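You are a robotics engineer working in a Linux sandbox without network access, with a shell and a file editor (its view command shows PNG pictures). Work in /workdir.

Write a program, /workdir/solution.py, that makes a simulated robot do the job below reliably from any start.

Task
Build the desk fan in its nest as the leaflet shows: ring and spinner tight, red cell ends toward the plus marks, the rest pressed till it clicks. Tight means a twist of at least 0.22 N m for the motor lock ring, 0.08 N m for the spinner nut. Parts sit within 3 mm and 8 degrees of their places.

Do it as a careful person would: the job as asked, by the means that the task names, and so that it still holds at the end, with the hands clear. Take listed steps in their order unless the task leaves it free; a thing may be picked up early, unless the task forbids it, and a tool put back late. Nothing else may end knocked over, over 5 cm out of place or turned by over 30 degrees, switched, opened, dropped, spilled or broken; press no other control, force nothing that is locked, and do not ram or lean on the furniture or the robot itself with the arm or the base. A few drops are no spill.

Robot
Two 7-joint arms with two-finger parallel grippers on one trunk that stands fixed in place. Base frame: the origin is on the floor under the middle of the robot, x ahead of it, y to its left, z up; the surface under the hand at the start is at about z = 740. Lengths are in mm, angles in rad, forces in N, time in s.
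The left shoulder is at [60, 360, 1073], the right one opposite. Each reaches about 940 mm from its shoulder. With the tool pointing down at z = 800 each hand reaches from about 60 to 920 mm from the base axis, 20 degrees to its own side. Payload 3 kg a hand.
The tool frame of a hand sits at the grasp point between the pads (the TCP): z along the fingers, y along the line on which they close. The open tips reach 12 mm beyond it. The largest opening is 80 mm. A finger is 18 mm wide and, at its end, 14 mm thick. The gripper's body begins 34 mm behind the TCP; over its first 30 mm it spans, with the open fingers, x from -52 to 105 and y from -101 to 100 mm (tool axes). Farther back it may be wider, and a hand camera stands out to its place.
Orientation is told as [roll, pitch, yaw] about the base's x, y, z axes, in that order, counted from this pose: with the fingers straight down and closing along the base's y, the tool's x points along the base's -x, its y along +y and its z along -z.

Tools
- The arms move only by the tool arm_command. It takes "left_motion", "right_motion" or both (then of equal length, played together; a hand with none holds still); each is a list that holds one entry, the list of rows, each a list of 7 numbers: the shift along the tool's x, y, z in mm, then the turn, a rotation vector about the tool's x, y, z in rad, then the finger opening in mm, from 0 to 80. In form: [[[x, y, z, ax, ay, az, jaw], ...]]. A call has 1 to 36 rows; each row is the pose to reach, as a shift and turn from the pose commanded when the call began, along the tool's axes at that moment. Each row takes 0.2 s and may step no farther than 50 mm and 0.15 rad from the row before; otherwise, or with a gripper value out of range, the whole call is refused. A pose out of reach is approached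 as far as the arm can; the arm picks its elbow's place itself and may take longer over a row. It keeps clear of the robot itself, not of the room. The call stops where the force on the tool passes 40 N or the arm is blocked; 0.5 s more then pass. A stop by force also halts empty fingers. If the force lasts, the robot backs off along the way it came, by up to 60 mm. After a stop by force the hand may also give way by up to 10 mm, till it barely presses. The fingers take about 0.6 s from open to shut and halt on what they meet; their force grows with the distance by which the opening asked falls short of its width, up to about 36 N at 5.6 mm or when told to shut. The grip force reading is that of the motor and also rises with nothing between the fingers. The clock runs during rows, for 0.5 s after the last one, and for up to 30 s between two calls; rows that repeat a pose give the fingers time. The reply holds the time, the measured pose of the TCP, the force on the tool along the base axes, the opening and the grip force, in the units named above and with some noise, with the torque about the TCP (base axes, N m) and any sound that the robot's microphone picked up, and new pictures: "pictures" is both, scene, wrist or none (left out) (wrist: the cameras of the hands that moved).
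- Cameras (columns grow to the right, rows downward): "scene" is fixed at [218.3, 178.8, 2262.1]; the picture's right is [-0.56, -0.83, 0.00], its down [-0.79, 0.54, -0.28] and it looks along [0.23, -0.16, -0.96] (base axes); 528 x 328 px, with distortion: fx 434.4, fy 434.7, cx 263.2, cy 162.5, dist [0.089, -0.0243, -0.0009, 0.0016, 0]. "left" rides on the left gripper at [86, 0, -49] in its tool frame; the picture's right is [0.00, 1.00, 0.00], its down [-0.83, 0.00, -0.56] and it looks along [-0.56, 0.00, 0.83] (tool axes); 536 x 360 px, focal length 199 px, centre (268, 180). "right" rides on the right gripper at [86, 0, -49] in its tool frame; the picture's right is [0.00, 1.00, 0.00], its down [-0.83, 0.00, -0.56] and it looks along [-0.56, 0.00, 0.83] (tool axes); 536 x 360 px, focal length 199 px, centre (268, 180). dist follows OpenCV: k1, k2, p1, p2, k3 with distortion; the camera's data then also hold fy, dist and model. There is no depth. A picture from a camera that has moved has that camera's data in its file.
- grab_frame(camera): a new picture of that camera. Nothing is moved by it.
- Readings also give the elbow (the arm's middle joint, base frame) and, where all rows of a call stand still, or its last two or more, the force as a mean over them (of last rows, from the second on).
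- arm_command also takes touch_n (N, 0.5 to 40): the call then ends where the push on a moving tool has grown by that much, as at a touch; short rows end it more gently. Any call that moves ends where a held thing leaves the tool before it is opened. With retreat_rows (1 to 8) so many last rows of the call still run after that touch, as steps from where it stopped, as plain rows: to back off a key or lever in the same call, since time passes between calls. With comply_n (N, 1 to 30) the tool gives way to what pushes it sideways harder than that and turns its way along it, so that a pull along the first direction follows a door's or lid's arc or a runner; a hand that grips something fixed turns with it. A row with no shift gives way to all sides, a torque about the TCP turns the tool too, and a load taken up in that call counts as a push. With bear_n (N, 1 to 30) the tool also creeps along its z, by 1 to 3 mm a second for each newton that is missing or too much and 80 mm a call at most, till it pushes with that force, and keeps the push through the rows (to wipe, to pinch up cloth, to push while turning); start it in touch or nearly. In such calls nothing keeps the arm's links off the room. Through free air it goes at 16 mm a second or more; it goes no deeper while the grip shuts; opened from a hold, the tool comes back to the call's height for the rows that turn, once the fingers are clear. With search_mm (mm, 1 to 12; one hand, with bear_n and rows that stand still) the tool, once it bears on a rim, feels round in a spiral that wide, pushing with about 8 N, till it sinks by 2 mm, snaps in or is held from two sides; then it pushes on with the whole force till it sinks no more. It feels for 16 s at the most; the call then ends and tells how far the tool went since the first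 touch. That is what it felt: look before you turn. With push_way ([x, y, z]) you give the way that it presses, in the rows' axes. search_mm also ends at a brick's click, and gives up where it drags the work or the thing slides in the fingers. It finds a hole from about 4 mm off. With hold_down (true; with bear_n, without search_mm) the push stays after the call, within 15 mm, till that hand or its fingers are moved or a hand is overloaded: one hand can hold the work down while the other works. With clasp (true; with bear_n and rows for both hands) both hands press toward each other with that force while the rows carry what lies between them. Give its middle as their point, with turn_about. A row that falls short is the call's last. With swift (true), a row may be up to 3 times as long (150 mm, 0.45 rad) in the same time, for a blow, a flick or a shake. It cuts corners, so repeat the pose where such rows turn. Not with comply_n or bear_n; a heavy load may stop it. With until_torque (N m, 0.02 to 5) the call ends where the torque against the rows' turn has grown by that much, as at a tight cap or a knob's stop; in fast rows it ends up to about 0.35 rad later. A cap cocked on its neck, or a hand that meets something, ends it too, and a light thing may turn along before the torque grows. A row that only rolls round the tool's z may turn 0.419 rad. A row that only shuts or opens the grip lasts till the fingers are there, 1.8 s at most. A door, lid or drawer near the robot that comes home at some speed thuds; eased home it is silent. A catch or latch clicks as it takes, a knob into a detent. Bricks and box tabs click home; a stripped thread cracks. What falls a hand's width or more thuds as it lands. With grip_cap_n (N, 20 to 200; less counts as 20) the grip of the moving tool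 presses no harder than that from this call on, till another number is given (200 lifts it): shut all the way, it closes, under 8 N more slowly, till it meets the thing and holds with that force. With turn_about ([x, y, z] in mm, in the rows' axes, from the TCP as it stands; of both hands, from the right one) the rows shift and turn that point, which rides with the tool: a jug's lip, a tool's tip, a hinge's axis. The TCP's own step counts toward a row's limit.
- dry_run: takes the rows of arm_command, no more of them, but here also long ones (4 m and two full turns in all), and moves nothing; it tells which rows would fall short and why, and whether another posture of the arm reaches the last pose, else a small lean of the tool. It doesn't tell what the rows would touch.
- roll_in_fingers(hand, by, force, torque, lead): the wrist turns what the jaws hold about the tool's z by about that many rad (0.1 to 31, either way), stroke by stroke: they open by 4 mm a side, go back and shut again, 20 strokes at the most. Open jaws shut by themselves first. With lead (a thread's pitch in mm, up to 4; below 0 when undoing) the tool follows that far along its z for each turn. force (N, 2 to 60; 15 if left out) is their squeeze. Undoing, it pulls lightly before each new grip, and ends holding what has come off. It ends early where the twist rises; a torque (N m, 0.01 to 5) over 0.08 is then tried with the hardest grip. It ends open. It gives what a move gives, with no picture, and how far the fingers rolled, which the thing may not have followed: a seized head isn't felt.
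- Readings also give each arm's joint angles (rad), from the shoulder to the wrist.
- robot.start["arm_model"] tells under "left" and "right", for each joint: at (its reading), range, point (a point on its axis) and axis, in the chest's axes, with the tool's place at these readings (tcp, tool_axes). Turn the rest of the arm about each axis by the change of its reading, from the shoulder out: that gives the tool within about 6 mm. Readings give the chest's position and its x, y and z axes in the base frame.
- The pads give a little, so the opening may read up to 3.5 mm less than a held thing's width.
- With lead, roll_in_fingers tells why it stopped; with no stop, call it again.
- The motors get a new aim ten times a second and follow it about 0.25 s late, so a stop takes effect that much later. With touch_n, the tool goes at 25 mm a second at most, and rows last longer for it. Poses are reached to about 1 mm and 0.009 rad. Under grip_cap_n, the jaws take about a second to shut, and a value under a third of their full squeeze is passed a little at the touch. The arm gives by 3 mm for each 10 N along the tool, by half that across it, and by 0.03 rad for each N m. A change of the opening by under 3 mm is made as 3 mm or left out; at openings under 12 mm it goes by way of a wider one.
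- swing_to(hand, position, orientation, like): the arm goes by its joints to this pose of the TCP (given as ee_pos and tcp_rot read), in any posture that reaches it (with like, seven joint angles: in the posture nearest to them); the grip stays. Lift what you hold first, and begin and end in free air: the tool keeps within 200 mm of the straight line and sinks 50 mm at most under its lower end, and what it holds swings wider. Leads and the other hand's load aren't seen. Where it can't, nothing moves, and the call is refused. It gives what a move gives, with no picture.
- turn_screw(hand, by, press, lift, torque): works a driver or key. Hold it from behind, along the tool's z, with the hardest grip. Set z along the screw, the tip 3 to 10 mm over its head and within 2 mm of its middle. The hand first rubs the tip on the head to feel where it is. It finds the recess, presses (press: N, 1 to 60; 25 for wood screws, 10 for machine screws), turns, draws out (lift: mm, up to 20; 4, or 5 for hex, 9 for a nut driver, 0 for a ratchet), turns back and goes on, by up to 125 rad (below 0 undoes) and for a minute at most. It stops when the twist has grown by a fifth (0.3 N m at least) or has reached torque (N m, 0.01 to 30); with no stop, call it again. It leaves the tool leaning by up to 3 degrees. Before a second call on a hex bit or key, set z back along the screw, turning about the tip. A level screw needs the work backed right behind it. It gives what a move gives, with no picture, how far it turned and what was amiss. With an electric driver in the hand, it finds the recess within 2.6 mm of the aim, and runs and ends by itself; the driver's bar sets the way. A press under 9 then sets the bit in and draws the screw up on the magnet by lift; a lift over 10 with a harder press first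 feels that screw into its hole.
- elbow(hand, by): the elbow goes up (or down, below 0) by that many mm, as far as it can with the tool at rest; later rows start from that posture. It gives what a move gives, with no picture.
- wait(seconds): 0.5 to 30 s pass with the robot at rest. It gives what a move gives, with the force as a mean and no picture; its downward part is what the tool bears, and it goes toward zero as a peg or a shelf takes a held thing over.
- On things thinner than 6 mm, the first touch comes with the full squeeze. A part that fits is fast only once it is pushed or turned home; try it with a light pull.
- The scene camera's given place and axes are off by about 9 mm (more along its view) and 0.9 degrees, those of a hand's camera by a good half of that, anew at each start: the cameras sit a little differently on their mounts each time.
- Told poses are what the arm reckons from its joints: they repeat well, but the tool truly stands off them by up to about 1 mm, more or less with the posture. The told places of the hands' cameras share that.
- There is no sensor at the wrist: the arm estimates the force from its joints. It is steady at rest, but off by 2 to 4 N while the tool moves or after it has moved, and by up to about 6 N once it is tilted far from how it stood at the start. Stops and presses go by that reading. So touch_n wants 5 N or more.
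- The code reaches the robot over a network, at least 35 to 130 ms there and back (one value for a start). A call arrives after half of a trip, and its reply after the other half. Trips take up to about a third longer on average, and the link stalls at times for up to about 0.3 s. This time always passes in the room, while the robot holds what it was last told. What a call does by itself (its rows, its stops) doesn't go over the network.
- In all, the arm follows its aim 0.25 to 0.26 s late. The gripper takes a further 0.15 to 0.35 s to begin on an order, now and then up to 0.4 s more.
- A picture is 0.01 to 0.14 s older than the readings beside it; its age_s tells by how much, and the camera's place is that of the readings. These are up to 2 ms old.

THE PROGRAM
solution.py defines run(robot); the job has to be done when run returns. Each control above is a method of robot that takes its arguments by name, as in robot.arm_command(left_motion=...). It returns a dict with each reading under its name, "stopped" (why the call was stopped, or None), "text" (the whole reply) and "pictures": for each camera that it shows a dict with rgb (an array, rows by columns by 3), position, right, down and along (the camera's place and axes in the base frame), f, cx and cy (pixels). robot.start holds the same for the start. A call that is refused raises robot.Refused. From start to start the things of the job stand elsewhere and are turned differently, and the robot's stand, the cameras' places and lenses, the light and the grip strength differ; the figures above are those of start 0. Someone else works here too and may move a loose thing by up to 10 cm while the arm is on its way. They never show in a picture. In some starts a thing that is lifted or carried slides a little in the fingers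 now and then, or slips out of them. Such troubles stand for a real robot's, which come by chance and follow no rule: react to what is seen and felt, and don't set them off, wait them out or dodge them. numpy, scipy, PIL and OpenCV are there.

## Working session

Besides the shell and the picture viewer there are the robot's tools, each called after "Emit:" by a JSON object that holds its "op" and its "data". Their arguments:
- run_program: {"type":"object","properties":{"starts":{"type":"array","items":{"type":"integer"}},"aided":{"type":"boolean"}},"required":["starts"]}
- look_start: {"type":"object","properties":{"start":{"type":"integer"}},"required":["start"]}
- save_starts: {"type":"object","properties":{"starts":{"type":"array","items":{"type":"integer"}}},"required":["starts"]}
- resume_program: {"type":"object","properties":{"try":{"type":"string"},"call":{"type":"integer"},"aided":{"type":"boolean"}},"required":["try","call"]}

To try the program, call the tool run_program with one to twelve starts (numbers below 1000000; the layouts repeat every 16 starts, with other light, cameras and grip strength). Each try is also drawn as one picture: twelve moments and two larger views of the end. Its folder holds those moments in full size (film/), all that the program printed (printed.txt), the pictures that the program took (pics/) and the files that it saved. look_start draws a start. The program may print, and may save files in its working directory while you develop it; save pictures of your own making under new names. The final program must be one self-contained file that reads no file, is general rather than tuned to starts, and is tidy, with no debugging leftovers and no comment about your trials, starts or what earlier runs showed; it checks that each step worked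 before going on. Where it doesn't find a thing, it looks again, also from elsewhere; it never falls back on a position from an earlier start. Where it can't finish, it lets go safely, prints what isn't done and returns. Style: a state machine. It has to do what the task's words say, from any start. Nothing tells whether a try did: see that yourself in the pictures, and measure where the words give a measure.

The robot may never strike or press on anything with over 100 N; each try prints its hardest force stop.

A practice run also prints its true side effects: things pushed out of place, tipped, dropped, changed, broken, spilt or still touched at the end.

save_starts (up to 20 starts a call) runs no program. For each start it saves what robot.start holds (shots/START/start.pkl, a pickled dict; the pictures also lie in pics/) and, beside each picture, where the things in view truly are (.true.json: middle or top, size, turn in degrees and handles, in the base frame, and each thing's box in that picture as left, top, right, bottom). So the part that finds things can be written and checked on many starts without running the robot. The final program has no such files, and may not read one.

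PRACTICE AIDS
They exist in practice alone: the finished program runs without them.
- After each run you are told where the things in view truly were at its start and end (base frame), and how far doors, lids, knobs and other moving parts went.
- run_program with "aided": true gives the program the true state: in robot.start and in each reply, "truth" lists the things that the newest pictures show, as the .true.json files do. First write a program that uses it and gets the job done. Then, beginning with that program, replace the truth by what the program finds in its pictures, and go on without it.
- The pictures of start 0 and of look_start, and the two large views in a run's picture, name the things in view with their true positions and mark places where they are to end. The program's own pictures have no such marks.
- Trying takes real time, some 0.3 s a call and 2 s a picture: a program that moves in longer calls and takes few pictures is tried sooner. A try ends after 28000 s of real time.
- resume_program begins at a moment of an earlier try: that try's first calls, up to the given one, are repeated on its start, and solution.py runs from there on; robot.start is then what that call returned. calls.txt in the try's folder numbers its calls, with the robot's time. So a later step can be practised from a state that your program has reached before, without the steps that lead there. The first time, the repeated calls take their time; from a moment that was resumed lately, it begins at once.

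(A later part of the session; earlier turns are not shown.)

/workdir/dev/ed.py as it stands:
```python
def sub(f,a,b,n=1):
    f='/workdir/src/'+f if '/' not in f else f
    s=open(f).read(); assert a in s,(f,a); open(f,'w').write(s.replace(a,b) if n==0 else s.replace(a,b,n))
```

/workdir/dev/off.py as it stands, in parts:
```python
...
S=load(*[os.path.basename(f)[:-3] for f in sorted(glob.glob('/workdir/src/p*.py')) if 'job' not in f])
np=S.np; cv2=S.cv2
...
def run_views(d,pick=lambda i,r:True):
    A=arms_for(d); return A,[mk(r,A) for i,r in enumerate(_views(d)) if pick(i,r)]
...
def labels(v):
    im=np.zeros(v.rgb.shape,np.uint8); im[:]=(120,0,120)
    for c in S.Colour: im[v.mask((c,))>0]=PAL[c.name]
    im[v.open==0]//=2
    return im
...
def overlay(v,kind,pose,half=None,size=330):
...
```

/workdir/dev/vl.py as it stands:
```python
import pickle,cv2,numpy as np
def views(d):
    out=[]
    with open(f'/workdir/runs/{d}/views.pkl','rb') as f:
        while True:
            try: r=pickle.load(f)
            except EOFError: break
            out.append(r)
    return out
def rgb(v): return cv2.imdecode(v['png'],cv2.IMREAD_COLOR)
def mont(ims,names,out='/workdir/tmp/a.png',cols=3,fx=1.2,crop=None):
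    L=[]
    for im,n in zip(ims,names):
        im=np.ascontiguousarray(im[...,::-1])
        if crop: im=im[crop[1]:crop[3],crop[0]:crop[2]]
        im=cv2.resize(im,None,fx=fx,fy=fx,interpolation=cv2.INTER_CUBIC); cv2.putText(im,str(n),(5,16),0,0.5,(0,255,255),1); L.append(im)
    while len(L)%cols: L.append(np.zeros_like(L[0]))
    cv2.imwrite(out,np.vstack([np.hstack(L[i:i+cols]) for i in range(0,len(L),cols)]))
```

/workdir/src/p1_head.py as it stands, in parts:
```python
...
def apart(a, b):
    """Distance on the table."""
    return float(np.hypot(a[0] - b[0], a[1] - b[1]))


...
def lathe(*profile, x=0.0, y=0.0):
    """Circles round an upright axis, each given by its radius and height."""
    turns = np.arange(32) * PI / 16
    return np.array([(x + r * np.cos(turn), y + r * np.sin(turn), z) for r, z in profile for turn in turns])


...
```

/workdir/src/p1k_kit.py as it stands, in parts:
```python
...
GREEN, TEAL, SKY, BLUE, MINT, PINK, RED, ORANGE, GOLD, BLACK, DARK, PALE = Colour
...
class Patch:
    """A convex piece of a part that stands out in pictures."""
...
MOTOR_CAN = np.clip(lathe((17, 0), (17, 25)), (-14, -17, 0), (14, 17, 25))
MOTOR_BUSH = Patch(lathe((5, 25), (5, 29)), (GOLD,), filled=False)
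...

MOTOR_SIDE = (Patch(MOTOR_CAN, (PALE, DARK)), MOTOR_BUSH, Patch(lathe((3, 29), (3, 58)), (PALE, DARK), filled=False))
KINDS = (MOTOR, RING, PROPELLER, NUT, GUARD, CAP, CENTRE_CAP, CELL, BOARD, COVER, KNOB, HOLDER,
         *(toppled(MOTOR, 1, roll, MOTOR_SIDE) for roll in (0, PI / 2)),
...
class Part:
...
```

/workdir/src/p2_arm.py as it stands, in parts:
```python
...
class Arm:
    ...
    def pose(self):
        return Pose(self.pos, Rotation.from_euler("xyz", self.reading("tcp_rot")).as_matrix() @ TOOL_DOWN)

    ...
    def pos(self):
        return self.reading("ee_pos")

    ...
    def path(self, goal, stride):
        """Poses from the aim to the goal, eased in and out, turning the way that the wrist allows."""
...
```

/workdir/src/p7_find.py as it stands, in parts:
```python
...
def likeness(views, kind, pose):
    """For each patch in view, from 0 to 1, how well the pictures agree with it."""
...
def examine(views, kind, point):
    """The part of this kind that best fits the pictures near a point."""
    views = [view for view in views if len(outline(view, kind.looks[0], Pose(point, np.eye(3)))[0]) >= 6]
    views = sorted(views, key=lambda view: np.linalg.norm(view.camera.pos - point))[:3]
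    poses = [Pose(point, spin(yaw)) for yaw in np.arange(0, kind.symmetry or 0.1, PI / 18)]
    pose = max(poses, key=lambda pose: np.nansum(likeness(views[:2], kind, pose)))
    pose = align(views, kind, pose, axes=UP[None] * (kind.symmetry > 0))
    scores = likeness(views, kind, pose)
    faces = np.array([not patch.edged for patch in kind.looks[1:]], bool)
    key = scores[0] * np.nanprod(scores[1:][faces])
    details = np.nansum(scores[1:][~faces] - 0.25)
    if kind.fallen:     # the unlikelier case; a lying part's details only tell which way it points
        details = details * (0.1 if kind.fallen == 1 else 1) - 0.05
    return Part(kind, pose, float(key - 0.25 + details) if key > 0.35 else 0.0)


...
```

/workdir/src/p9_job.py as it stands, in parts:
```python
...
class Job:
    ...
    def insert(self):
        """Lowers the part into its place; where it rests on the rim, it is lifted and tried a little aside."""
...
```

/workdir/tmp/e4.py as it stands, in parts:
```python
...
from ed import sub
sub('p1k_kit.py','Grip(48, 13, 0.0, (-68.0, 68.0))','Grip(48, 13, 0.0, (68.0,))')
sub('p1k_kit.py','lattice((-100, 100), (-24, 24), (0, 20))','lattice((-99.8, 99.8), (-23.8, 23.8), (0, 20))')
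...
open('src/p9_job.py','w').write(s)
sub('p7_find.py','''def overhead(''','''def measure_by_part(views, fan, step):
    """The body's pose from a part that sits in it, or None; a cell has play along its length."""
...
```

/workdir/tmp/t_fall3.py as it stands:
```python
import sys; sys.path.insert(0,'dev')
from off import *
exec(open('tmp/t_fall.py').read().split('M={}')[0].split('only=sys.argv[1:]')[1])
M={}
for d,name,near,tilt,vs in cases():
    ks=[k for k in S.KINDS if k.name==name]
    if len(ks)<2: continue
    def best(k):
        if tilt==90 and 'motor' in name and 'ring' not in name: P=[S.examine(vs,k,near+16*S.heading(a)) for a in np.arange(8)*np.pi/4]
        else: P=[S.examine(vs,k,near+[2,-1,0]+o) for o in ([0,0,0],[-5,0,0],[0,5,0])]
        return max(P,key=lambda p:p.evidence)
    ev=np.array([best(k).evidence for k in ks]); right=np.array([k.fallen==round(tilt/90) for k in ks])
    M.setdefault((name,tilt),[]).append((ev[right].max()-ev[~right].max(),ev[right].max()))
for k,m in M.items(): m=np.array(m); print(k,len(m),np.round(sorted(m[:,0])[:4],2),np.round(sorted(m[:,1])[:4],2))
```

```bash
cd /workdir; for d in 2 3; do echo == $d; sed -n '/TIPPED/,$p' runs/020_start$d/trace.txt | grep -E "^# (plan|survey|SETB)" | cut -c1-420 | head -44; done; grep -n "does not get" -B1 runs/020_start2/trace.txt | head; grep -nE "fell short|reach|limit" runs/020_start*/trace.txt | cut -c1-330 | head -12; head -20 tmp/t_plan.py
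```

```text
== 2
# survey [(' guard', 0, 637, 309, 5.3), (' cover', 0, 631, 517, 1.5), ('peller', 0, 726, -146, 1.22), ('k ring', 0, 497, -129, 1.5), ('y cell', 0, 438, -299, 0.99), ('y cell', 0, 482, -394, 0.93), ('ng cap', 0, 457, 331, 0.71), ('ng cap', 0, 517, 230, 0.71), ('ng cap', 0, 747, 292, 0.7), ('er nut', 1, 411, -119, 0.68), ('holder', 0, 563, -266, 0.67), ('ng cap', 1, 623, -84, 0.65), ('d knob', 0, 511, 283, 0.64), (' bo
# SETBACK choose no hand can take it
# survey [(' guard', 0, 637, 310, 5.26), (' cover', 0, 631, 517, 1.5), ('peller', 0, 726, -146, 1.21), ('k ring', 0, 497, -129, 1.5), ('y cell', 0, 437, -299, 1.15), ('y cell', 0, 482, -394, 1.11), ('ng cap', 0, 518, 231, 0.72), ('ng cap', 1, 745, 292, 0.69), ('holder', 0, 563, -266, 0.69), ('ng cap', 0, 458, 331, 0.68), ('d knob', 0, 511, 282, 0.59), ('re cap', 0, 417, 391, 0.57), (' board', 0, 758, -304, 0.55), ('n
# plan 0 right final [ 466. -277.  769.] 28 44.0 yaw 0.72 pitch 0.00 -> [634.  79. 749.] yaw -0.00 cost 1.9 cpu 0.0
# plan 1 right RELAY [ 469. -275.  762.] 28.0 44.0 yaw 0.78 pitch 0.00 -> [ 630. -440.  740.] yaw 1.83 cost 5.8 cpu 0.5
# plan 1 right RELAY [ 465. -280.  764.] 28.0 44.0 yaw 0.79 pitch -0.24 -> [ 630. -440.  740.] yaw 1.84 cost 9.1 cpu 0.4
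# SETBACK approach it is not where it was seen
# survey [(' guard', 0, 637, 309, 5.37), (' cover', 0, 631, 517, 1.5), ('peller', 0, 726, -146, 1.21), ('k ring', 0, 497, -128, 1.5), ('y cell', 0, 482, -394, 1.08), ('y cell', 0, 438, -299, 0.95), (' board', 0, 758, -305, 0.88), ('er nut', 1, 411, -117, 0.76), ('ng cap', 0, 518, 230, 0.71), ('ng cap', 0, 458, 331, 0.7), ('ng cap', 0, 747, 293, 0.69), ('d knob', 0, 511, 283, 0.68), ('holder', 0, 564, -265, 0.67), ('n
# plan 0 right final [ 467. -277.  770.] 28 44.0 yaw 0.85 pitch -0.13 -> [634.  79. 749.] yaw -0.00 cost 3.1 cpu 0.0
# plan 1 right RELAY [ 470. -274.  762.] 28.0 44.0 yaw 0.80 pitch 0.00 -> [ 630. -420.  740.] yaw 1.84 cost 5.5 cpu 0.4
# survey [(' guard', 0, 637, 309, 5.3), (' cover', 0, 632, 517, 1.5), ('peller', 0, 726, -146, 1.24), ('k ring', 0, 497, -129, 1.5), ('y cell', 0, 438, -300, 1.11), ('y cell', 0, 482, -394, 0.94), ('ng cap', 0, 747, 292, 0.7), ('ng cap', 1, 624, -83, 0.69), ('ng cap', 0, 458, 331, 0.69), ('er nut', 1, 411, -118, 0.68), ('ng cap', 0, 518, 230, 0.68), ('holder', 0, 564, -265, 0.67), ('d knob', 0, 511, 283, 0.64), ('re 
# plan 0 right final [ 629. -426.  769.] 28 44.0 yaw -0.15 pitch 0.00 -> [634.  79. 749.] yaw -0.00 cost 0.4 cpu 0.0
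# plan 1 right RELAY [ 629. -423.  765.] 28.0 44.0 yaw -1.33 pitch -0.50 -> [ 623. -399.  752.] yaw -1.33 cost 4.7 cpu 0.0
# SETBACK approach it is not where it was seen
# survey [(' guard', 0, 637, 309, 5.51), (' cover', 0, 631, 517, 1.5), ('peller', 0, 726, -146, 1.21), ('k ring', 0, 497, -129, 1.5), ('y cell', 0, 438, -300, 1.06), ('y cell', 0, 482, -394, 1.02), (' board', 0, 757, -305, 0.99), ('ng cap', 0, 518, 230, 0.73), ('ng cap', 0, 747, 292, 0.71), ('er nut', 1, 411, -118, 0.69), ('ng cap', 0, 457, 331, 0.68), ('holder', 0, 564, -266, 0.67), ('ng cap', 0, 624, -85, 0.65), ('
# plan 0 right final [ 629. -423.  769.] 28 44.0 yaw 1.67 pitch 0.00 -> [634.  79. 749.] yaw 3.14 cost 0.4 cpu 0.0
# plan 1 right RELAY [ 627. -419.  765.] 28.0 44.0 yaw -1.33 pitch -0.50 -> [ 622. -396.  752.] yaw -1.33 cost 5.1 cpu 0.0
# SETBACK approach it is not where it was seen
# survey [(' guard', 0, 637, 309, 5.33), (' cover', 0, 632, 517, 1.5), ('peller', 0, 726, -146, 1.23), ('k ring', 0, 497, -129, 1.5), ('y cell', 0, 482, -394, 1.02), ('y cell', 0, 438, -299, 0.97), ('er nut', 1, 411, -118, 0.75), ('ng cap', 0, 517, 230, 0.73), ('ng cap', 0, 746, 293, 0.69), ('holder', 0, 563, -265, 0.68), ('ng cap', 1, 458, 331, 0.64), (' board', 0, 757, -304, 0.63), ('d knob', 0, 511, 283, 0.6), ('n
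# plan 0 right final [ 629. -427.  769.] 28 44.0 yaw -1.26 pitch 0.00 -> [634.  79. 749.] yaw -0.00 cost 0.4 cpu 0.0
# plan 1 right RELAY [ 628. -423.  765.] 28.0 44.0 yaw -1.35 pitch -0.50 -> [ 623. -399.  752.] yaw -1.35 cost 4.9 cpu 0.0
# SETBACK approach it is not where it was seen
== 3
# survey [(' guard', 0, 781, 217, 4.38), (' cover', 0, 756, 445, 1.5), ('peller', 0, 849, -240, 1.25), ('k ring', 0, 504, -223, 1.49), (' motor', 0, 583, -192, 1.26), ('y cell', 0, 602, -291, 1.09), ('y cell', 0, 520, -133, 1.07), (' board', 0, 890, -357, 0.98), ('d knob', 1, 531, 222, 0.76), ('er nut', 0, 732, -417, 0.74), ('ng cap', 0, 855, 97, 0.69), ('ng cap', 0, 549, 22, 0.67), ('holder', 0, 663, -366, 0.64), ('
# plan 0 right final [ 583. -193.  769.] 28 44.0 yaw -0.73 pitch 0.00 -> [735. -22. 749.] yaw 0.00 cost 0.3 cpu 0.0
# plan 0 right final [ 504. -223.  758.] 52.5 68.5 yaw 1.05 pitch 0.00 -> [735. -22. 756.] yaw 1.31 cost 3.7 cpu 0.1
# plan 0 right final [ 850. -240.  769.] 32 48.0 yaw 0.52 pitch -0.24 -> [735. -23. 778.] yaw 1.05 cost 2.0 cpu 0.1
# plan 0 right final [ 733. -418.  756.] 26 42.0 yaw 0.79 pitch 0.00 -> [735. -22. 799.] yaw 1.31 cost 0.1 cpu 0.0
# plan 0 left final [781. 218. 784.] 42 58.0 yaw -1.39 pitch 0.00 -> [735. -20. 786.] yaw -1.30 cost 1.1 cpu 0.1
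# plan 0 left RELAY [855.  98. 758.] 16 32.0 yaw -2.88 pitch 0.45 -> [790. 200. 740.] yaw -2.88 cost 10.3 cpu 2.4
# plan 0 left final [790. 200. 757.] 16 32.0 yaw -2.36 pitch 0.26 -> [797.  41. 790.] yaw -2.61 cost 3.8 cpu 0.6
# plan 0 right final [549.  23. 757.] 16 32.0 yaw -3.14 pitch 0.26 -> [797. -83. 790.] yaw 2.62 cost 2.9 cpu 0.7
# plan 0 left final [651. 208. 755.] 16 32.0 yaw -0.52 pitch 0.00 -> [674.  41. 790.] yaw -0.79 cost 0.6 cpu 0.3
# plan 0 left final [523. 181. 755.] 16 32.0 yaw -2.09 pitch 0.00 -> [674. -82. 790.] yaw -2.36 cost 0.6 cpu 0.4
# plan 1 left RELAY [523. 182. 757.] 16.0 32.0 yaw -2.34 pitch 0.85 -> [512. 170. 751.] yaw -2.34 cost 10.5 cpu 0.6
# survey [(' cover', 0, 755, 445, 1.5), ('y cell', 0, 521, -132, 1.13), (' board', 0, 891, -357, 0.94), ('y cell', 0, 602, -292, 0.93), ('d knob', 1, 530, 222, 0.73), ('ng cap', 0, 519, 176, 0.68), ('holder', 0, 663, -367, 0.67), ('re cap', 0, 589, 181, 0.53)] cpu 6.6
# plan 0 left final [519. 177. 755.] 16 32.0 yaw -2.09 pitch 0.00 -> [674. -82. 790.] yaw -2.36 cost 0.6 cpu 0.4
# plan 0 right final [589. 181. 754.] 30 46.0 yaw 1.57 pitch 0.00 -> [735. -23. 827.] yaw 1.30 cost 0.0 cpu 0.3
# plan 0 right RELAY [ 521. -133.  758.] 18 34.0 yaw 1.08 pitch 0.00 -> [ 790. -260.  740.] yaw -0.49 cost 2.3 cpu 0.7
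# plan 0 right final [ 602. -293.  758.] 18 34.0 yaw 1.53 pitch 0.00 -> [612. -81. 750.] yaw 1.57 cost 1.1 cpu 0.0
# plan 0 right final [ 790. -260.  758.] 18 34.0 yaw 2.65 pitch 0.00 -> [612.  37. 750.] yaw 1.57 cost 1.4 cpu 0.0
# plan 0 right final [ 891. -358.  769.] 6 22.0 yaw -0.04 pitch -0.24 -> [610. -22. 755.] yaw 0.52 cost 5.5 cpu 0.0
# plan 0 left final [776. 381. 766.] 48 64.0 yaw -1.27 pitch 0.13 -> [610. -21. 756.] yaw -1.57 cost 2.8 cpu 0.0
# plan 1 left RELAY [530. 223. 760.] 23.6 39.6 yaw 0.79 pitch -0.50 -> [517. 209. 750.] yaw 0.79 cost 6.5 cpu 0.0
# plan 1 left RELAY [532. 224. 760.] 23.6 39.6 yaw -2.34 pitch -0.50 -> [546. 237. 750.] yaw -2.34 cost 6.5 cpu 0.0
# plan 0 right final [529. 218. 756.] 24 40.0 yaw 0.79 pitch 0.00 -> [610. -22. 777.] yaw 0.52 cost 0.4 cpu 0.3
# plan 1 left RELAY [531. 222. 760.] 23.6 39.6 yaw -2.38 pitch -0.50 -> [545. 236. 750.] yaw -2.38 cost 6.5 cpu 0.0
# survey [('d knob', 0, 533, 224, 0.75), ('holder', 0, 663, -367, 0.66)] cpu 2.5
# plan 0 right final [534. 224. 756.] 24 40.0 yaw 0.79 pitch 0.00 -> [611. -22. 777.] yaw 0.52 cost 0.4 cpu 0.3
runs/020_start2/trace.txt:97:94 pick:fan_motor r t=198.6 n=12  p=[516.2, 229.6, 854.6] r=[0.002, 0.288, 1.053] F=[-0.3, -0.7, -0.2] Tz=-0.01 w=15.0 q3=0.155 H=100.7 right hand out of reach, approached as far as the arm can: row 4 (row 4: the arm is stretched; short by 1.0 mm and 0.122 rad)
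runs/020_start2/trace.txt:98:95 pick:fan_motor r t=199.6 n=10  p=[516.5, 229.4, 854.7] r=[0.003, 0.288, 1.053] F=[-0.3, -0.9, 0.2] Tz=-0.04 w=15.0 q3=0.155 H=100.8 right hand out of reach, approached as far as the arm can: row 2 (row 2: the arm is stretched; short by 0.0 mm and 0.14 rad)
runs/020_start2/trace.txt:99:96 pick:fan_motor r t=200.6 n=10  p=[516.5, 229.4, 854.6] r=[0.003, 0.288, 1.053] F=[-0.3, -0.8, 0.1] Tz=-0.04 w=15.0 q3=0.155 H=100.7 right hand out of reach, approached as far as the arm can: row 2 (row 2: the arm is stretched; short by 0.0 mm and 0.14 rad)
runs/020_start2/trace.txt:100:97 pick:fan_motor r t=201.6 n=10  p=[516.5, 229.4, 854.6] r=[0.003, 0.288, 1.053] F=[-0.4, -0.8, 0.1] Tz=-0.03 w=15.0 q3=0.155 H=100.7 right hand out of reach, approached as far as the arm can: row 2 (row 2: the arm is stretched; short by 0.0 mm and 0.14 rad)
runs/020_start3/trace.txt:112:109 pick:fan_motor l t=219.2 n=12  p=[588.0, 182.0, 854.8] r=[0.004, 1.257, -0.002] F=[0.2, -2.0, 1.7] Tz=-0.25 w=29.0 q3=0.033 H=110.7 left hand out of reach, approached as far as the arm can: row 12 (row 12: the arm is stretched; short by 2.0 mm and 0.087 rad)
runs/020_start3/trace.txt:113:110 pick:fan_motor l t=220.1 n=1  p=[587.0, 182.1, 855.0] r=[-0.014, 1.264, -0.019] F=[0.3, -2.2, 0.9] Tz=-0.25 w=29.0 q3=0.044 H=111.0 left hand out of reach, approached as far as the arm can: row 1 (row 1: the arm is stretched; short by 3.0 mm and 0.087 rad)
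runs/020_start3/trace.txt:114:111 pick:fan_motor l t=221.0 n=1  p=[586.6, 182.2, 855.0] r=[0.01, 1.267, 0.004] F=[-0.3, -1.6, 2.0] Tz=-0.22 w=29.0 q3=0.049 H=111.1 left hand out of reach, approached as far as the arm can: row 1 (row 1: the arm is stretched; short by 4.0 mm and 0.087 rad)
runs/020_start3/trace.txt:115:112 pick:fan_motor l t=221.8 n=1  p=[586.1, 182.6, 854.6] r=[-0.007, 1.272, -0.009] F=[-0.1, -1.8, 1.3] Tz=-0.18 w=29.0 q3=0.106 H=110.7 left hand out of reach, approached as far as the arm can: row 1 (row 1: the arm is stretched; short by 4.0 mm and 0.07 rad)
runs/020_start3/trace.txt:135:132 pick:fan_motor l t=260.6 n=12  p=[503.5, -221.5, 858.1] r=[0.0, 0.548, 0.002] F=[0.3, 1.4, 1.6] Tz=0.09 w=52.3 q3=0.307 H=102.6 left hand out of reach, approached as far as the arm can: row 6 (row 6: the arm is stretched; short by 1.0 mm and 0.122 rad)
runs/020_start3/trace.txt:136:133 pick:fan_motor l t=261.6 n=8  p=[503.1, -220.8, 858.2] r=[0.0, 0.557, 0.003] F=[-0.5, 1.3, 1.7] Tz=0.12 w=52.3 q3=0.323 H=102.8 left hand out of reach, approached as far as the arm can: row 2 (row 2: the arm is stretched; short by 2.0 mm and 0.122 rad)
runs/020_start3/trace.txt:137:134 pick:fan_motor l t=262.7 n=8  p=[501.2, -219.0, 857.8] r=[0.003, 0.571, 0.005] F=[0.2, -0.2, 0.9] Tz=0.09 w=52.3 q3=0.377 H=102.6 left hand out of reach, approached as far as the arm can: row 2 (row 2: the arm is stretched; short by 2.0 mm and 0.122 rad)
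runs/020_start3/trace.txt:138:135 pick:fan_motor l t=263.7 n=8  p=[501.3, -218.8, 857.6] r=[-0.003, 0.576, 0.002] F=[0.1, 0.6, 0.8] Tz=0.12 w=52.3 q3=0.38 H=102.4 left hand out of reach, approached as far as the arm can: row 2 (row 2: the arm is stretched; short by 2.0 mm and 0.122 rad)
import sys; sys.path.insert(0,'dev')
from off import *
A=arms_for('none'); arms=list(A.values())
def load(s,shift=(0,0)):
    fp,P,tops,gaps,table=pickle.load(open(f'tmp/lay_{s}.pkl','rb')); sh=np.array([*shift,0.]); n=(int(shift[0]/2.5),int(shift[1]/2.5))
    c=S.Clutter(); c.tops=tops; c.gaps=np.roll(gaps.astype(np.float32),n,(0,1))
    return S.Pose(fp+sh,np.eye(3)),[S.Part(KIND[n],S.Pose(p+sh,S.spin(y))) for n,p,y in P],c,np.roll(table,n,(0,1))
def sim(fan,parts,c,table):
    fans=dict.fromkeys(arms,fan); done=[]; out=[]; t0=time.time()
    for step in S.STEPS:
        for it in range(4):
            place=fan.point([*step.place,0]); plan=None
            ps=[p for p in parts if p.kind is step.kind][:sum(o.kind is step.kind for o in S.STEPS[len(done):])]
            for part in sorted(ps,key=lambda p:S.apart(p.pose.pos,place)):
                plan=S.best_plan(arms,part,step,fans,S.Terrain(c,fan,done,[p for p in parts if p is not part]),table)
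                if plan: break
            if not plan: out.append(f'FAIL {step.kind.name} {np.round(part.pose.pos[:2])} hub {np.round(fan.pos[:2])}'); break
            if plan.final:
                pt=S.tool_pitch(plan.tool)
                if plan.cost>5 or (abs(pt)>0.01 and step.kind is not S.CAP): out.append(f'{step.kind.name[-6:]} c{plan.cost:.1f} p{pt:.2f}')
```

```bash
cd /workdir; cat > tmp/t_m.py <<'E'
import sys; sys.path.insert(0,'dev')
from off import *
A,V=run_views('020_start2',lambda i,r:r['tag'].startswith('approach') and r['ncall']>125)
ks=[k for k in S.KINDS if k.name=='fan motor']
ims=[]
for a,b in zip(V[::2],V[1::2]):
    t=[t for t in b.truth if t['name']=='fan motor']
    near=a.rec['part'][0]
    P=[max((S.examine([a,b],k,near+o) for o in np.array([(0, 0, 0), (5, 0, 0), (-5, 0, 0), (0, 5, 0), (0, -5, 0)])),key=lambda p:p.evidence) for k in ks]
    print(a.rec['ncall'],[(q['centre'],q['yaw'],q['tilt']) for q in t],np.round(near),[(round(p.evidence,2),np.round(p.pose.pos[:2]).tolist(),round(p.pose.yaw,2),np.round(S.likeness([a,b],p.kind,p.pose),2).tolist()) for p in P])
    p=max(P[1:],key=lambda p:p.evidence)
    ims+=[overlay(v,p.kind,p.pose,half=55) for v in(a,b)]
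    if len(ims)==4: 
        lab=[]
        for v in (a,b):
            r=v.rgb; v2=type('X',(),{})(); L=labels(v); v.rgb=L.astype(np.float32); lab.append(overlay(v,p.kind,p.pose,half=55)); v.rgb=r
        ims+=lab
mont(ims[:20],5) if mont.__code__.co_argcount>1 else mont(ims[:20])
E
python3 tmp/t_m.py
```

```text
163 [([479.0, -266.0, 757.0], -43.0, 90)] [ 466. -277.  740.] [(0.03, [466.0, -278.0], 2.4, [0.5299999713897705, 0.0]), (0.0, [467.0, -279.0], 0.83, [0.28999999165534973, 0.0, 0.699999988079071]), (0.15, [469.0, -275.0], 0.78, [0.41999998688697815, 0.1599999964237213, 0.6899999976158142])]
165 [([479.0, -266.0, 757.0], -43.0, 90)] [ 469. -275.  740.] [(0.05, [469.0, -275.0], 2.39, [0.550000011920929, 0.0]), (0.0, [470.0, -276.0], 0.82, [0.3400000035762787, 0.05999999865889549, 0.6700000166893005]), (0.11, [465.0, -280.0], 0.79, [0.4000000059604645, 0.0, 0.6399999856948853])]
167 [([479.0, -266.0, 757.0], -43.0, 90)] [ 465. -280.  740.] [(0.0, [470.0, -278.0], 0.46, [0.28999999165534973, 0.0]), (0.0, [468.0, -278.0], 0.81, [0.1899999976158142, 0.0, 0.5299999713897705]), (0.0, [465.0, -280.0], 0.8, [0.25, 0.0, 0.5299999713897705])]
184 [([479.0, -266.0, 757.0], -43.0, 90)] [ 467. -277.  740.] [(0.06, [468.0, -276.0], 2.39, [0.5600000023841858, 0.0]), (0.0, [466.0, -279.0], 2.38, [0.33000001311302185, 0.0, 0.0]), (0.1, [470.0, -274.0], 0.8, [0.38999998569488525, 0.09000000357627869, 0.5699999928474426])]
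186 [([479.0, -266.0, 757.0], -43.0, 90)] [ 470. -274.  740.] [(0.04, [469.0, -275.0], 2.39, [0.5400000214576721, 0.0]), (0.05, [471.0, -274.0], 2.4, [0.4000000059604645, 0.0, 0.0]), (0.12, [468.0, -276.0], 0.78, [0.4099999964237213, 0.029999999329447746, 0.6200000047683716])]
210 [([626.0, -406.0, 757.0], 15.0, 90)] [ 629. -426.  740.] [(0.08, [628.0, -423.0], 0.28, [0.5799999833106995, 0.0]), (0.3, [632.0, -423.0], 1.85, [0.5099999904632568, 0.6700000166893005, 0.7400000095367432]), (0.35, [629.0, -423.0], 1.81, [0.5199999809265137, 0.8700000047683716, 0.8700000047683716])]
214 [([626.0, -406.0, 757.0], 15.0, 90)] [ 629. -423.  740.] [(0.07, [630.0, -427.0], 0.27, [0.5699999928474426, 0.0]), (0.0, [630.0, -425.0], 1.83, [0.23999999463558197, 0.1599999964237213, 0.6000000238418579]), (0.0, [628.0, -421.0], 1.82, [0.28999999165534973, 0.20000000298023224, 0.75])]
231 [([626.0, -406.0, 757.0], 15.0, 90)] [ 629. -423.  740.] [(0.07, [627.0, -419.0], 0.25, [0.5699999928474426, 0.0]), (0.0, [630.0, -421.0], 1.84, [0.25999999046325684, 0.1899999976158142, 0.7300000190734863]), (0.16, [627.0, -419.0], 1.81, [0.41999998688697815, 0.2199999988079071, 0.699999988079071])]
236 [([626.0, -406.0, 757.0], 15.0, 90)] [ 627. -419.  740.] [(0.0, [628.0, -420.0], 0.23, [0.3100000023841858, 0.009999999776482582]), (0.0, [628.0, -419.0], 1.82, [0.10000000149011612, 0.05000000074505806, 0.6000000238418579]), (0.0, [628.0, -420.0], 1.82, [0.23000000417232513, 0.11999999731779099, 0.6600000262260437])]
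253 [([626.0, -406.0, 757.0], 15.0, 90)] [ 629. -427.  740.] [(0.09, [629.0, -425.0], 0.26, [0.5899999737739563, 0.0]), (0.0, [631.0, -424.0], 1.87, [0.23000000417232513, 0.4699999988079071, 0.8700000047683716]), (0.2, [628.0, -423.0], 1.79, [0.4099999964237213, 0.47999998927116394, 0.9300000071525574])]
257 [([626.0, -406.0, 757.0], 15.0, 90)] [ 628. -423.  740.] [(0.0, [626.0, -424.0], 2.51, [0.18000000715255737, 0.0]), (0.0, [630.0, -425.0], 1.83, [0.23999999463558197, 0.25999999046325684, 0.6200000047683716]), (0.0, [629.0, -421.0], 1.83, [0.27000001072883606, 0.25, 0.75])]Traceback (most recent call last):
  File "/workdir/tmp/t_m.py", line 18, in <module>
    mont(ims[:20],5) if mont.__code__.co_argcount>1 else mont(ims[:20])
    ~~~~^^^^^^^^^^^^
  File "/workdir/dev/vl.py", line 13, in mont
    for im,n in zip(ims,names):
                ~~~^^^^^^^^^^^
TypeError: 'int' object is not iterable
```

View /workdir/tmp/a.png

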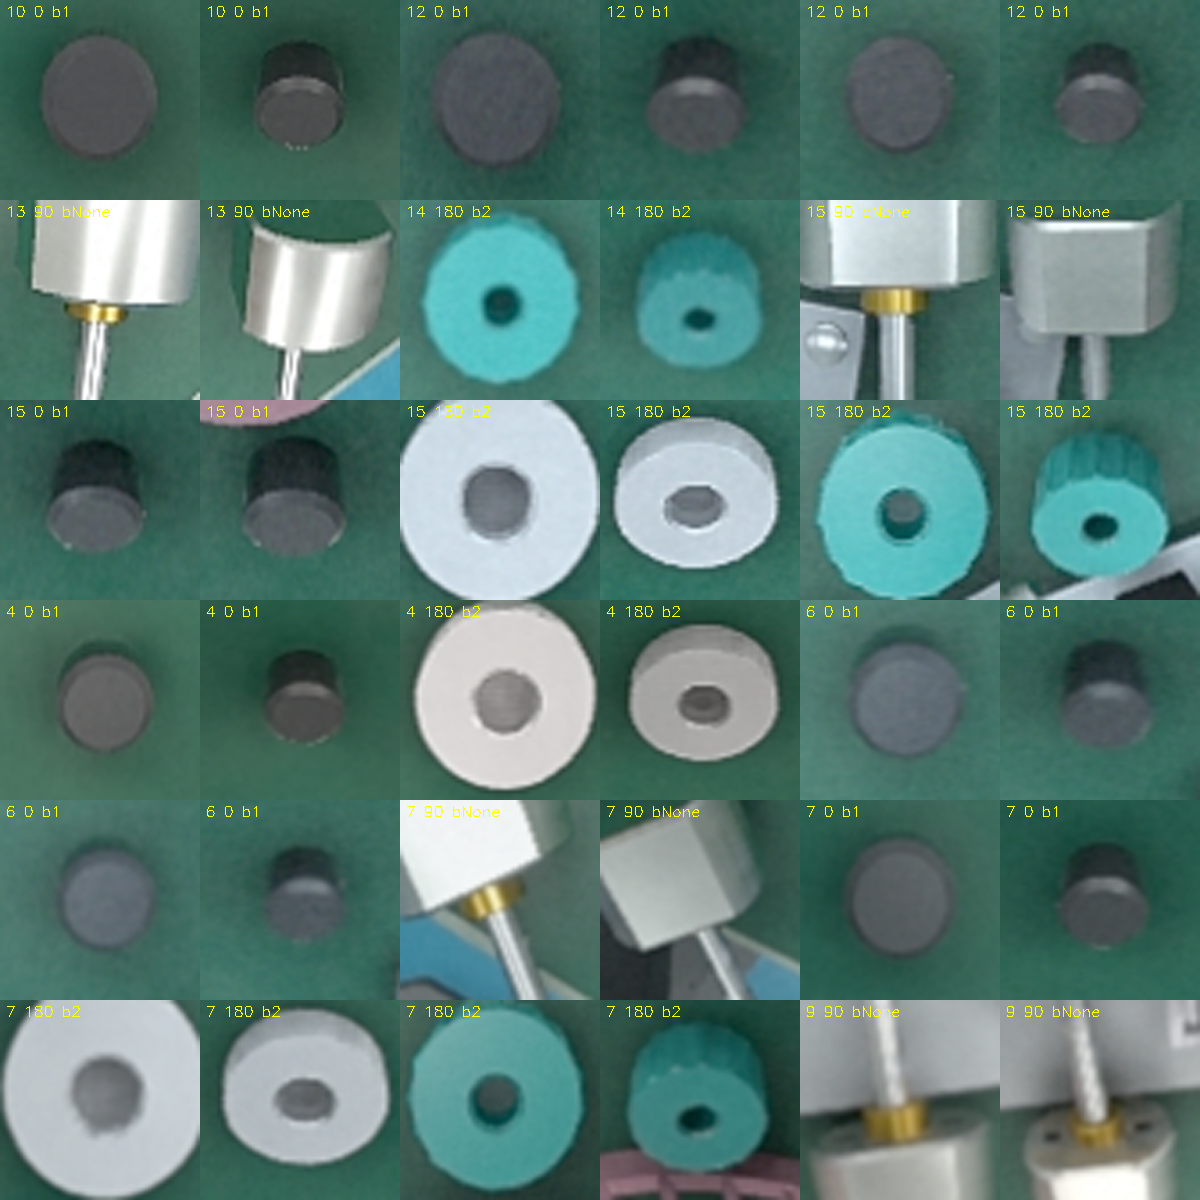

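```bash
cd /workdir; sed -n 8,22p dev/vl.py; sed -i '$d' tmp/t_m.py; echo "mont(ims[:20],[str(i) for i in range(20)],5,240)" >> tmp/t_m.py; python3 tmp/t_m.py >/dev/null
```

```text
            out.append(r)
    return out
def rgb(v): return cv2.imdecode(v['png'],cv2.IMREAD_COLOR)
def mont(ims,names,out='/workdir/tmp/a.png',cols=3,fx=1.2,crop=None):
    L=[]
    for im,n in zip(ims,names):
        im=np.ascontiguousarray(im[...,::-1])
        if crop: im=im[crop[1]:crop[3],crop[0]:crop[2]]
        im=cv2.resize(im,None,fx=fx,fy=fx,interpolation=cv2.INTER_CUBIC); cv2.putText(im,str(n),(5,16),0,0.5,(0,255,255),1); L.append(im)
    while len(L)%cols: L.append(np.zeros_like(L[0]))
    cv2.imwrite(out,np.vstack([np.hstack(L[i:i+cols]) for i in range(0,len(L),cols)]))Traceback (most recent call last):
  File "/workdir/tmp/t_m.py", line 18, in <module>
    mont(ims[:20],[str(i) for i in range(20)],5,240)
    ~~~~^^^^^^^^^^^^^^^^^^^^^^^^^^^^^^^^^^^^^^^^^^^^
  File "/workdir/dev/vl.py", line 18, in mont
    cv2.imwrite(out,np.vstack([np.hstack(L[i:i+cols]) for i in range(0,len(L),cols)]))
    ~~~~~~~~~~~^^^^^^^^^^^^^^^^^^^^^^^^^^^^^^^^^^^^^^^^^^^^^^^^^^^^^^^^^^^^^^^^^^^^^^^
cv2.error: OpenCV(4.12.0) :-1: error: (-5:Bad argument) in function 'imwrite'
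> Overload resolution failed:
>  - Expected 'filename' to be a str or path-like object
>  - Expected 'filename' to be a str or path-like object
```

View /workdir/tmp/a.png

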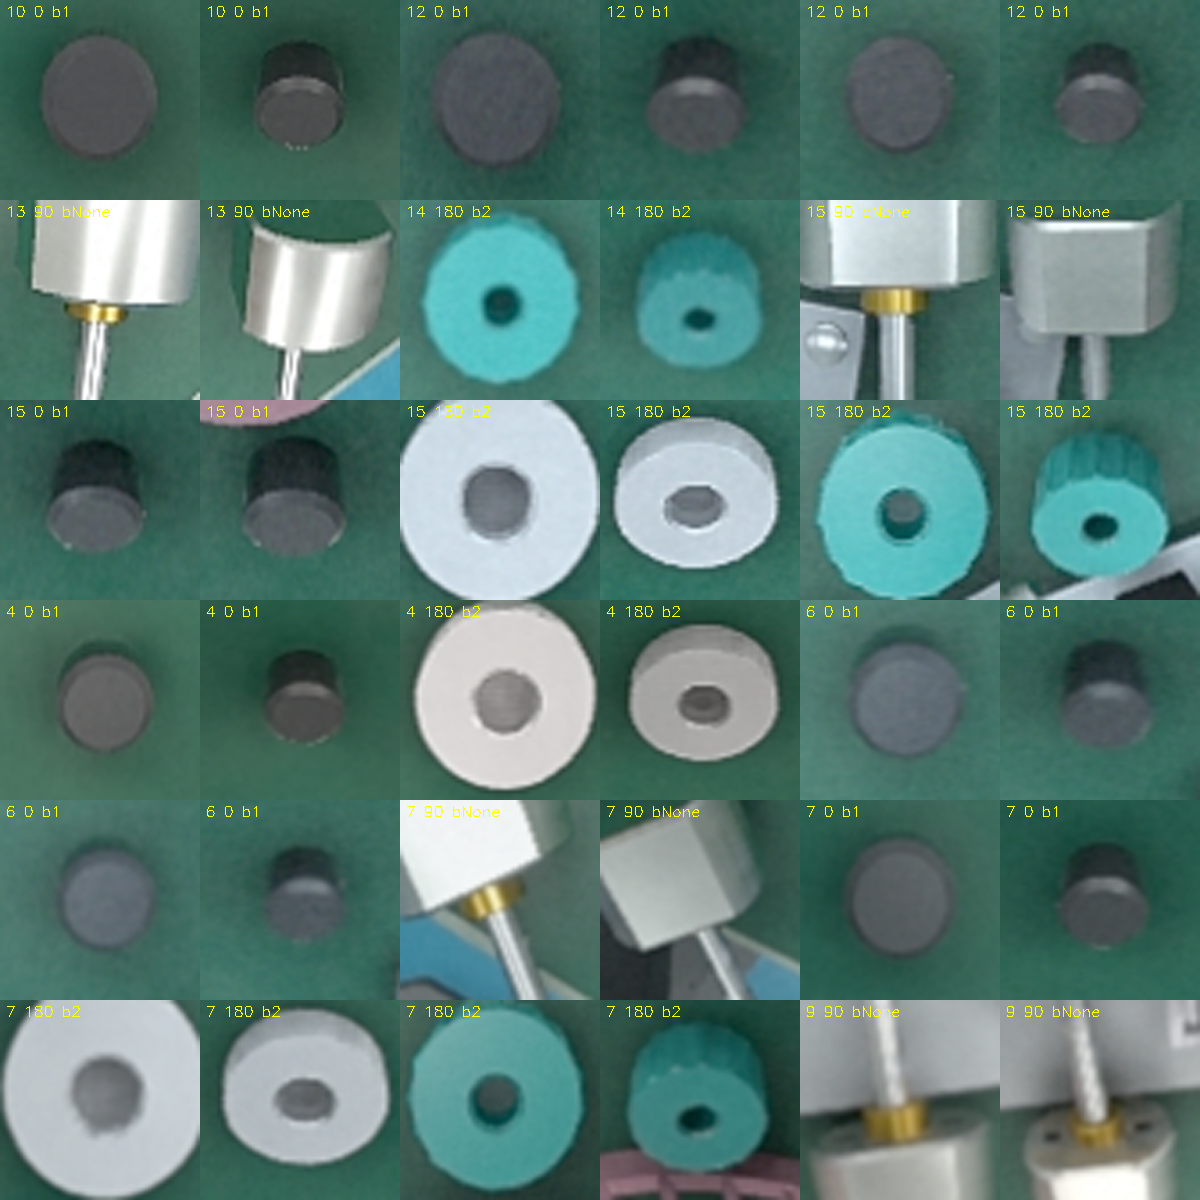

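```bash
cd /workdir; sed -i '$d' tmp/t_m.py; echo "mont(ims[:20],[str(i) for i in range(20)],cols=5,fx=0.75)" >> tmp/t_m.py; python3 tmp/t_m.py >/dev/null
```

```text
(no output)
```

View /workdir/tmp/a.png

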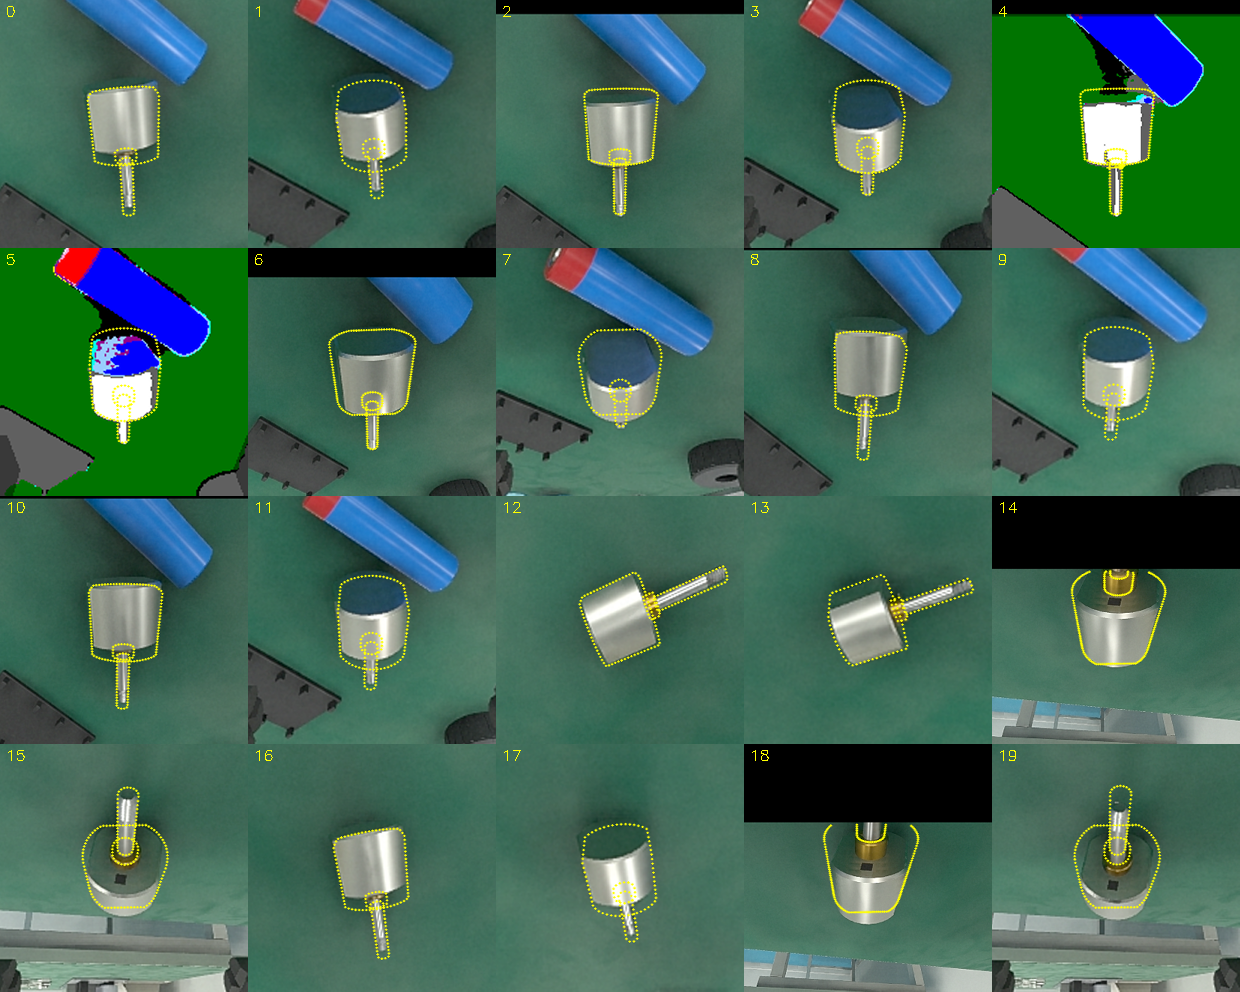

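```bash
cd /workdir; python3 - <<'E'
import sys; sys.path.insert(0,'dev')
from ed import sub
sub('p1k_kit.py','''MOTOR_SIDE = (Patch(MOTOR_CAN, (PALE, DARK)), MOTOR_BUSH, Patch(lathe((3, 29), (3, 58)), (PALE, DARK), filled=False))
''','''MOTOR_SIDE = (Patch(MOTOR_CAN, (PALE, DARK), edged=False),     # its ends and its underside mirror the table
              Patch(MOTOR_CAN, (PALE, DARK), filled=False), MOTOR_BUSH,
              Patch(lathe((3, 29), (3, 58)), (PALE, DARK), filled=False))
''')
sub('p7_find.py','''    details = np.nansum(scores[1:][~faces] - 0.25)
    if kind.fallen:     # the unlikelier case; a lying part's details only tell which way it points
        details = details * (0.1 if kind.fallen == 1 else 1) - 0.05
    return Part(kind, pose, float(key - 0.25 + details) if key > 0.35 else 0.0)
''','''    # A lying part's hole is on its outline, where little tells it apart; it only shows which way the part points.
    weights = np.array([0.1 if kind.fallen == 1 and not patch.colours else 1 for patch in kind.looks[1:]]) * ~faces
    evidence = key - (0.3 if kind.fallen else 0.25) + np.nansum(weights * (scores[1:] - 0.25))
    return Part(kind, pose, float(evidence) if key > 0.35 else 0.0)
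''')
E
python3 tmp/t_m.py | cut -c1-330 | sed 's/\(\.[0-9][0-9]\)[0-9]*/\1/g'; python3 tmp/t_fall3.py | grep motor
cat > tmp/t_c.py <<'E'
import sys; sys.path.insert(0,'dev')
from off import *
ims=[];nm=[]
for d in sys.argv[1:]:
  A,V=run_views(d,lambda i,r:r['tag'].startswith('approach'))
  for a,b in zip(V,V[1:]):
    if a.rec['part'] is None or b.rec['ncall']-a.rec['ncall']>3 or not np.allclose(a.rec['part'][0],b.rec['part'][0]): continue
    near=a.rec['part'][0]
    t=min(b.truth,key=lambda t:S.apart(t['centre'],near))
    if t['tilt']<20 or 'fan motor'==t['name']: continue
    ks=[k for k in S.KINDS if k.name==t['name']]
    P=[max((S.examine([a,b],k,near+o) for o in np.array([(0, 0, 0), (5, 0, 0), (-5, 0, 0), (0, 5, 0), (0, -5, 0)])),key=lambda p:p.evidence) for k in ks]
    print(d,a.rec['ncall'],t['name'],t['tilt'],[(round(p.evidence,2),round(p.pose.yaw,2),np.round(S.likeness([a,b],p.kind,p.pose).astype(float),2).tolist()) for p in P])
    p=max(P,key=lambda p:p.evidence)
    ims+=[overlay(v,p.kind,p.pose,half=22) for v in(a,b)]; nm+=[a.rec['ncall']]*2
mont(ims[:24],nm,cols=6,fx=0.62)
E
python3 tmp/t_c.py 020_start3
```

```text
163 [([479.0, -266.0, 757.0], -43.0, 90)] [ 466. -277.  740.] [(0.03, [466.0, -278.0], 2.4, [0.52, 0.0]), (1.0, [468.0, -278.0], 0.83, [0.81, 0.34, 0.15, 0.75]), (1.12, [469.0, -275.0], 0.78, [0.81, 0.52, 0.16, 0.69])]
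165 [([479.0, -266.0, 757.0], -43.0, 90)] [ 469. -275.  740.] [(0.05, [469.0, -275.0], 2.39, [0.55, 0.0]), (0.93, [469.0, -277.0], 0.82, [0.81, 0.42, 0.09, 0.67]), (0.88, [469.0, -276.0], 0.78, [0.78, 0.5, 0.04, 0.6])]
167 [([479.0, -266.0, 757.0], -43.0, 90)] [ 465. -280.  740.] [(0.0, [470.0, -278.0], 0.46, [0.28, 0.0]), (0.38, [468.0, -278.0], 0.81, [0.58, 0.32, 0.0, 0.53]), (0.5, [465.0, -280.0], 0.8, [0.54, 0.48, 0.0, 0.53])]
184 [([479.0, -266.0, 757.0], -43.0, 90)] [ 467. -277.  740.] [(0.06, [468.0, -276.0], 2.39, [0.56, 0.0]), (0.73, [471.0, -275.0], 0.84, [0.77, 0.35, 0.01, 0.66]), (0.9, [470.0, -274.0], 0.8, [0.79, 0.49, 0.09, 0.57])]
186 [([479.0, -266.0, 757.0], -43.0, 90)] [ 470. -274.  740.] [(0.04, [469.0, -275.0], 2.39, [0.54, 0.0]), (0.9, [469.0, -276.0], 0.83, [0.81, 0.42, 0.04, 0.68]), (0.91, [468.0, -276.0], 0.78, [0.8, 0.51, 0.03, 0.62])]
210 [([626.0, -406.0, 757.0], 15.0, 90)] [ 629. -426.  740.] [(0.08, [628.0, -423.0], 0.28, [0.57, 0.0]), (1.85, [629.0, -423.0], 1.78, [0.9, 0.51, 0.67, 0.82]), (2.17, [629.0, -423.0], 1.81, [0.9, 0.58, 0.87, 0.87])]
214 [([626.0, -406.0, 757.0], 15.0, 90)] [ 629. -423.  740.] [(0.07, [630.0, -427.0], 0.27, [0.56, 0.0]), (0.74, [630.0, -426.0], 1.83, [0.58, 0.36, 0.26, 0.59]), (1.02, [628.0, -421.0], 1.81, [0.64, 0.48, 0.2, 0.76])]
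231 [([626.0, -406.0, 757.0], 15.0, 90)] [ 629. -423.  740.] [(0.07, [627.0, -419.0], 0.25, [0.56, 0.0]), (1.07, [629.0, -419.0], 1.85, [0.83, 0.41, 0.13, 0.76]), (1.19, [627.0, -419.0], 1.81, [0.8, 0.52, 0.22, 0.7])]
236 [([626.0, -406.0, 757.0], 15.0, 90)] [ 627. -419.  740.] [(0.0, [628.0, -420.0], 0.23, [0.31, 0.00]), (0.66, [630.0, -425.0], 1.83, [0.49, 0.32, 0.15, 0.73]), (0.72, [629.0, -421.0], 1.83, [0.54, 0.36, 0.15, 0.72])]
253 [([626.0, -406.0, 757.0], 15.0, 90)] [ 629. -427.  740.] [(0.09, [629.0, -425.0], 0.26, [0.58, 0.0]), (1.45, [631.0, -423.0], 1.87, [0.78, 0.32, 0.45, 0.94]), (1.67, [628.0, -423.0], 1.79, [0.79, 0.52, 0.48, 0.93])]
257 [([626.0, -406.0, 757.0], 15.0, 90)] [ 628. -423.  740.] [(0.0, [626.0, -424.0], 2.51, [0.18, 0.0]), (0.83, [630.0, -426.0], 1.82, [0.62, 0.35, 0.32, 0.59]), (1.05, [630.0, -422.0], 1.85, [0.65, 0.35, 0.32, 0.78])]
('fan motor', 90) 4 [0.93 1.16 1.39 1.63] [0.96 1.16 1.39 1.64]
('motor lock ring', 180) 1 [0.78] [1.44]
('fan motor', 0) 25 [0.06 0.11 0.39 0.45] [0.79 0.85 1.07 1.08]
('motor lock ring', 0) 28 [0.82 0.89 0.91 0.91] [0.98 1.04 1.07 1.08]
020_start3 374 retaining cap 90 [(0.69, 0.0, [0.94, 1.0, nan]), (0.7, -2.34, [0.94, nan, 0.88]), (0.56, 0.0, [0.91, nan, 0.2])]
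020_start3 378 retaining cap 90 [(0.56, 0.0, [0.81, 1.0, nan]), (0.68, -2.36, [0.98, nan, nan]), (0.35, 0.0, [0.86, nan, 0.04])]
020_start3 562 speed knob 90 [(0.2, 0.0, [0.45, nan]), (0.75, 0.8, [0.99, 0.79]), (0.0, 0.0, [0.27, 0.27])]
020_start3 567 speed knob 90 [(0.13, 0.0, [0.38, nan]), (0.07, -2.97, [0.39, 0.06]), (0.0, 0.0, [0.4, 0.15])]
020_start3 575 speed knob 90 [(0.5, 0.0, [0.75, nan]), (0.75, 0.76, [0.98, 0.95]), (0.4, 0.0, [0.8, 0.15])]
020_start3 580 speed knob 90 [(0.2, 0.0, [0.45, nan]), (0.65, 0.82, [0.95, nan]), (0.06, 0.0, [0.44, 0.17])]
```

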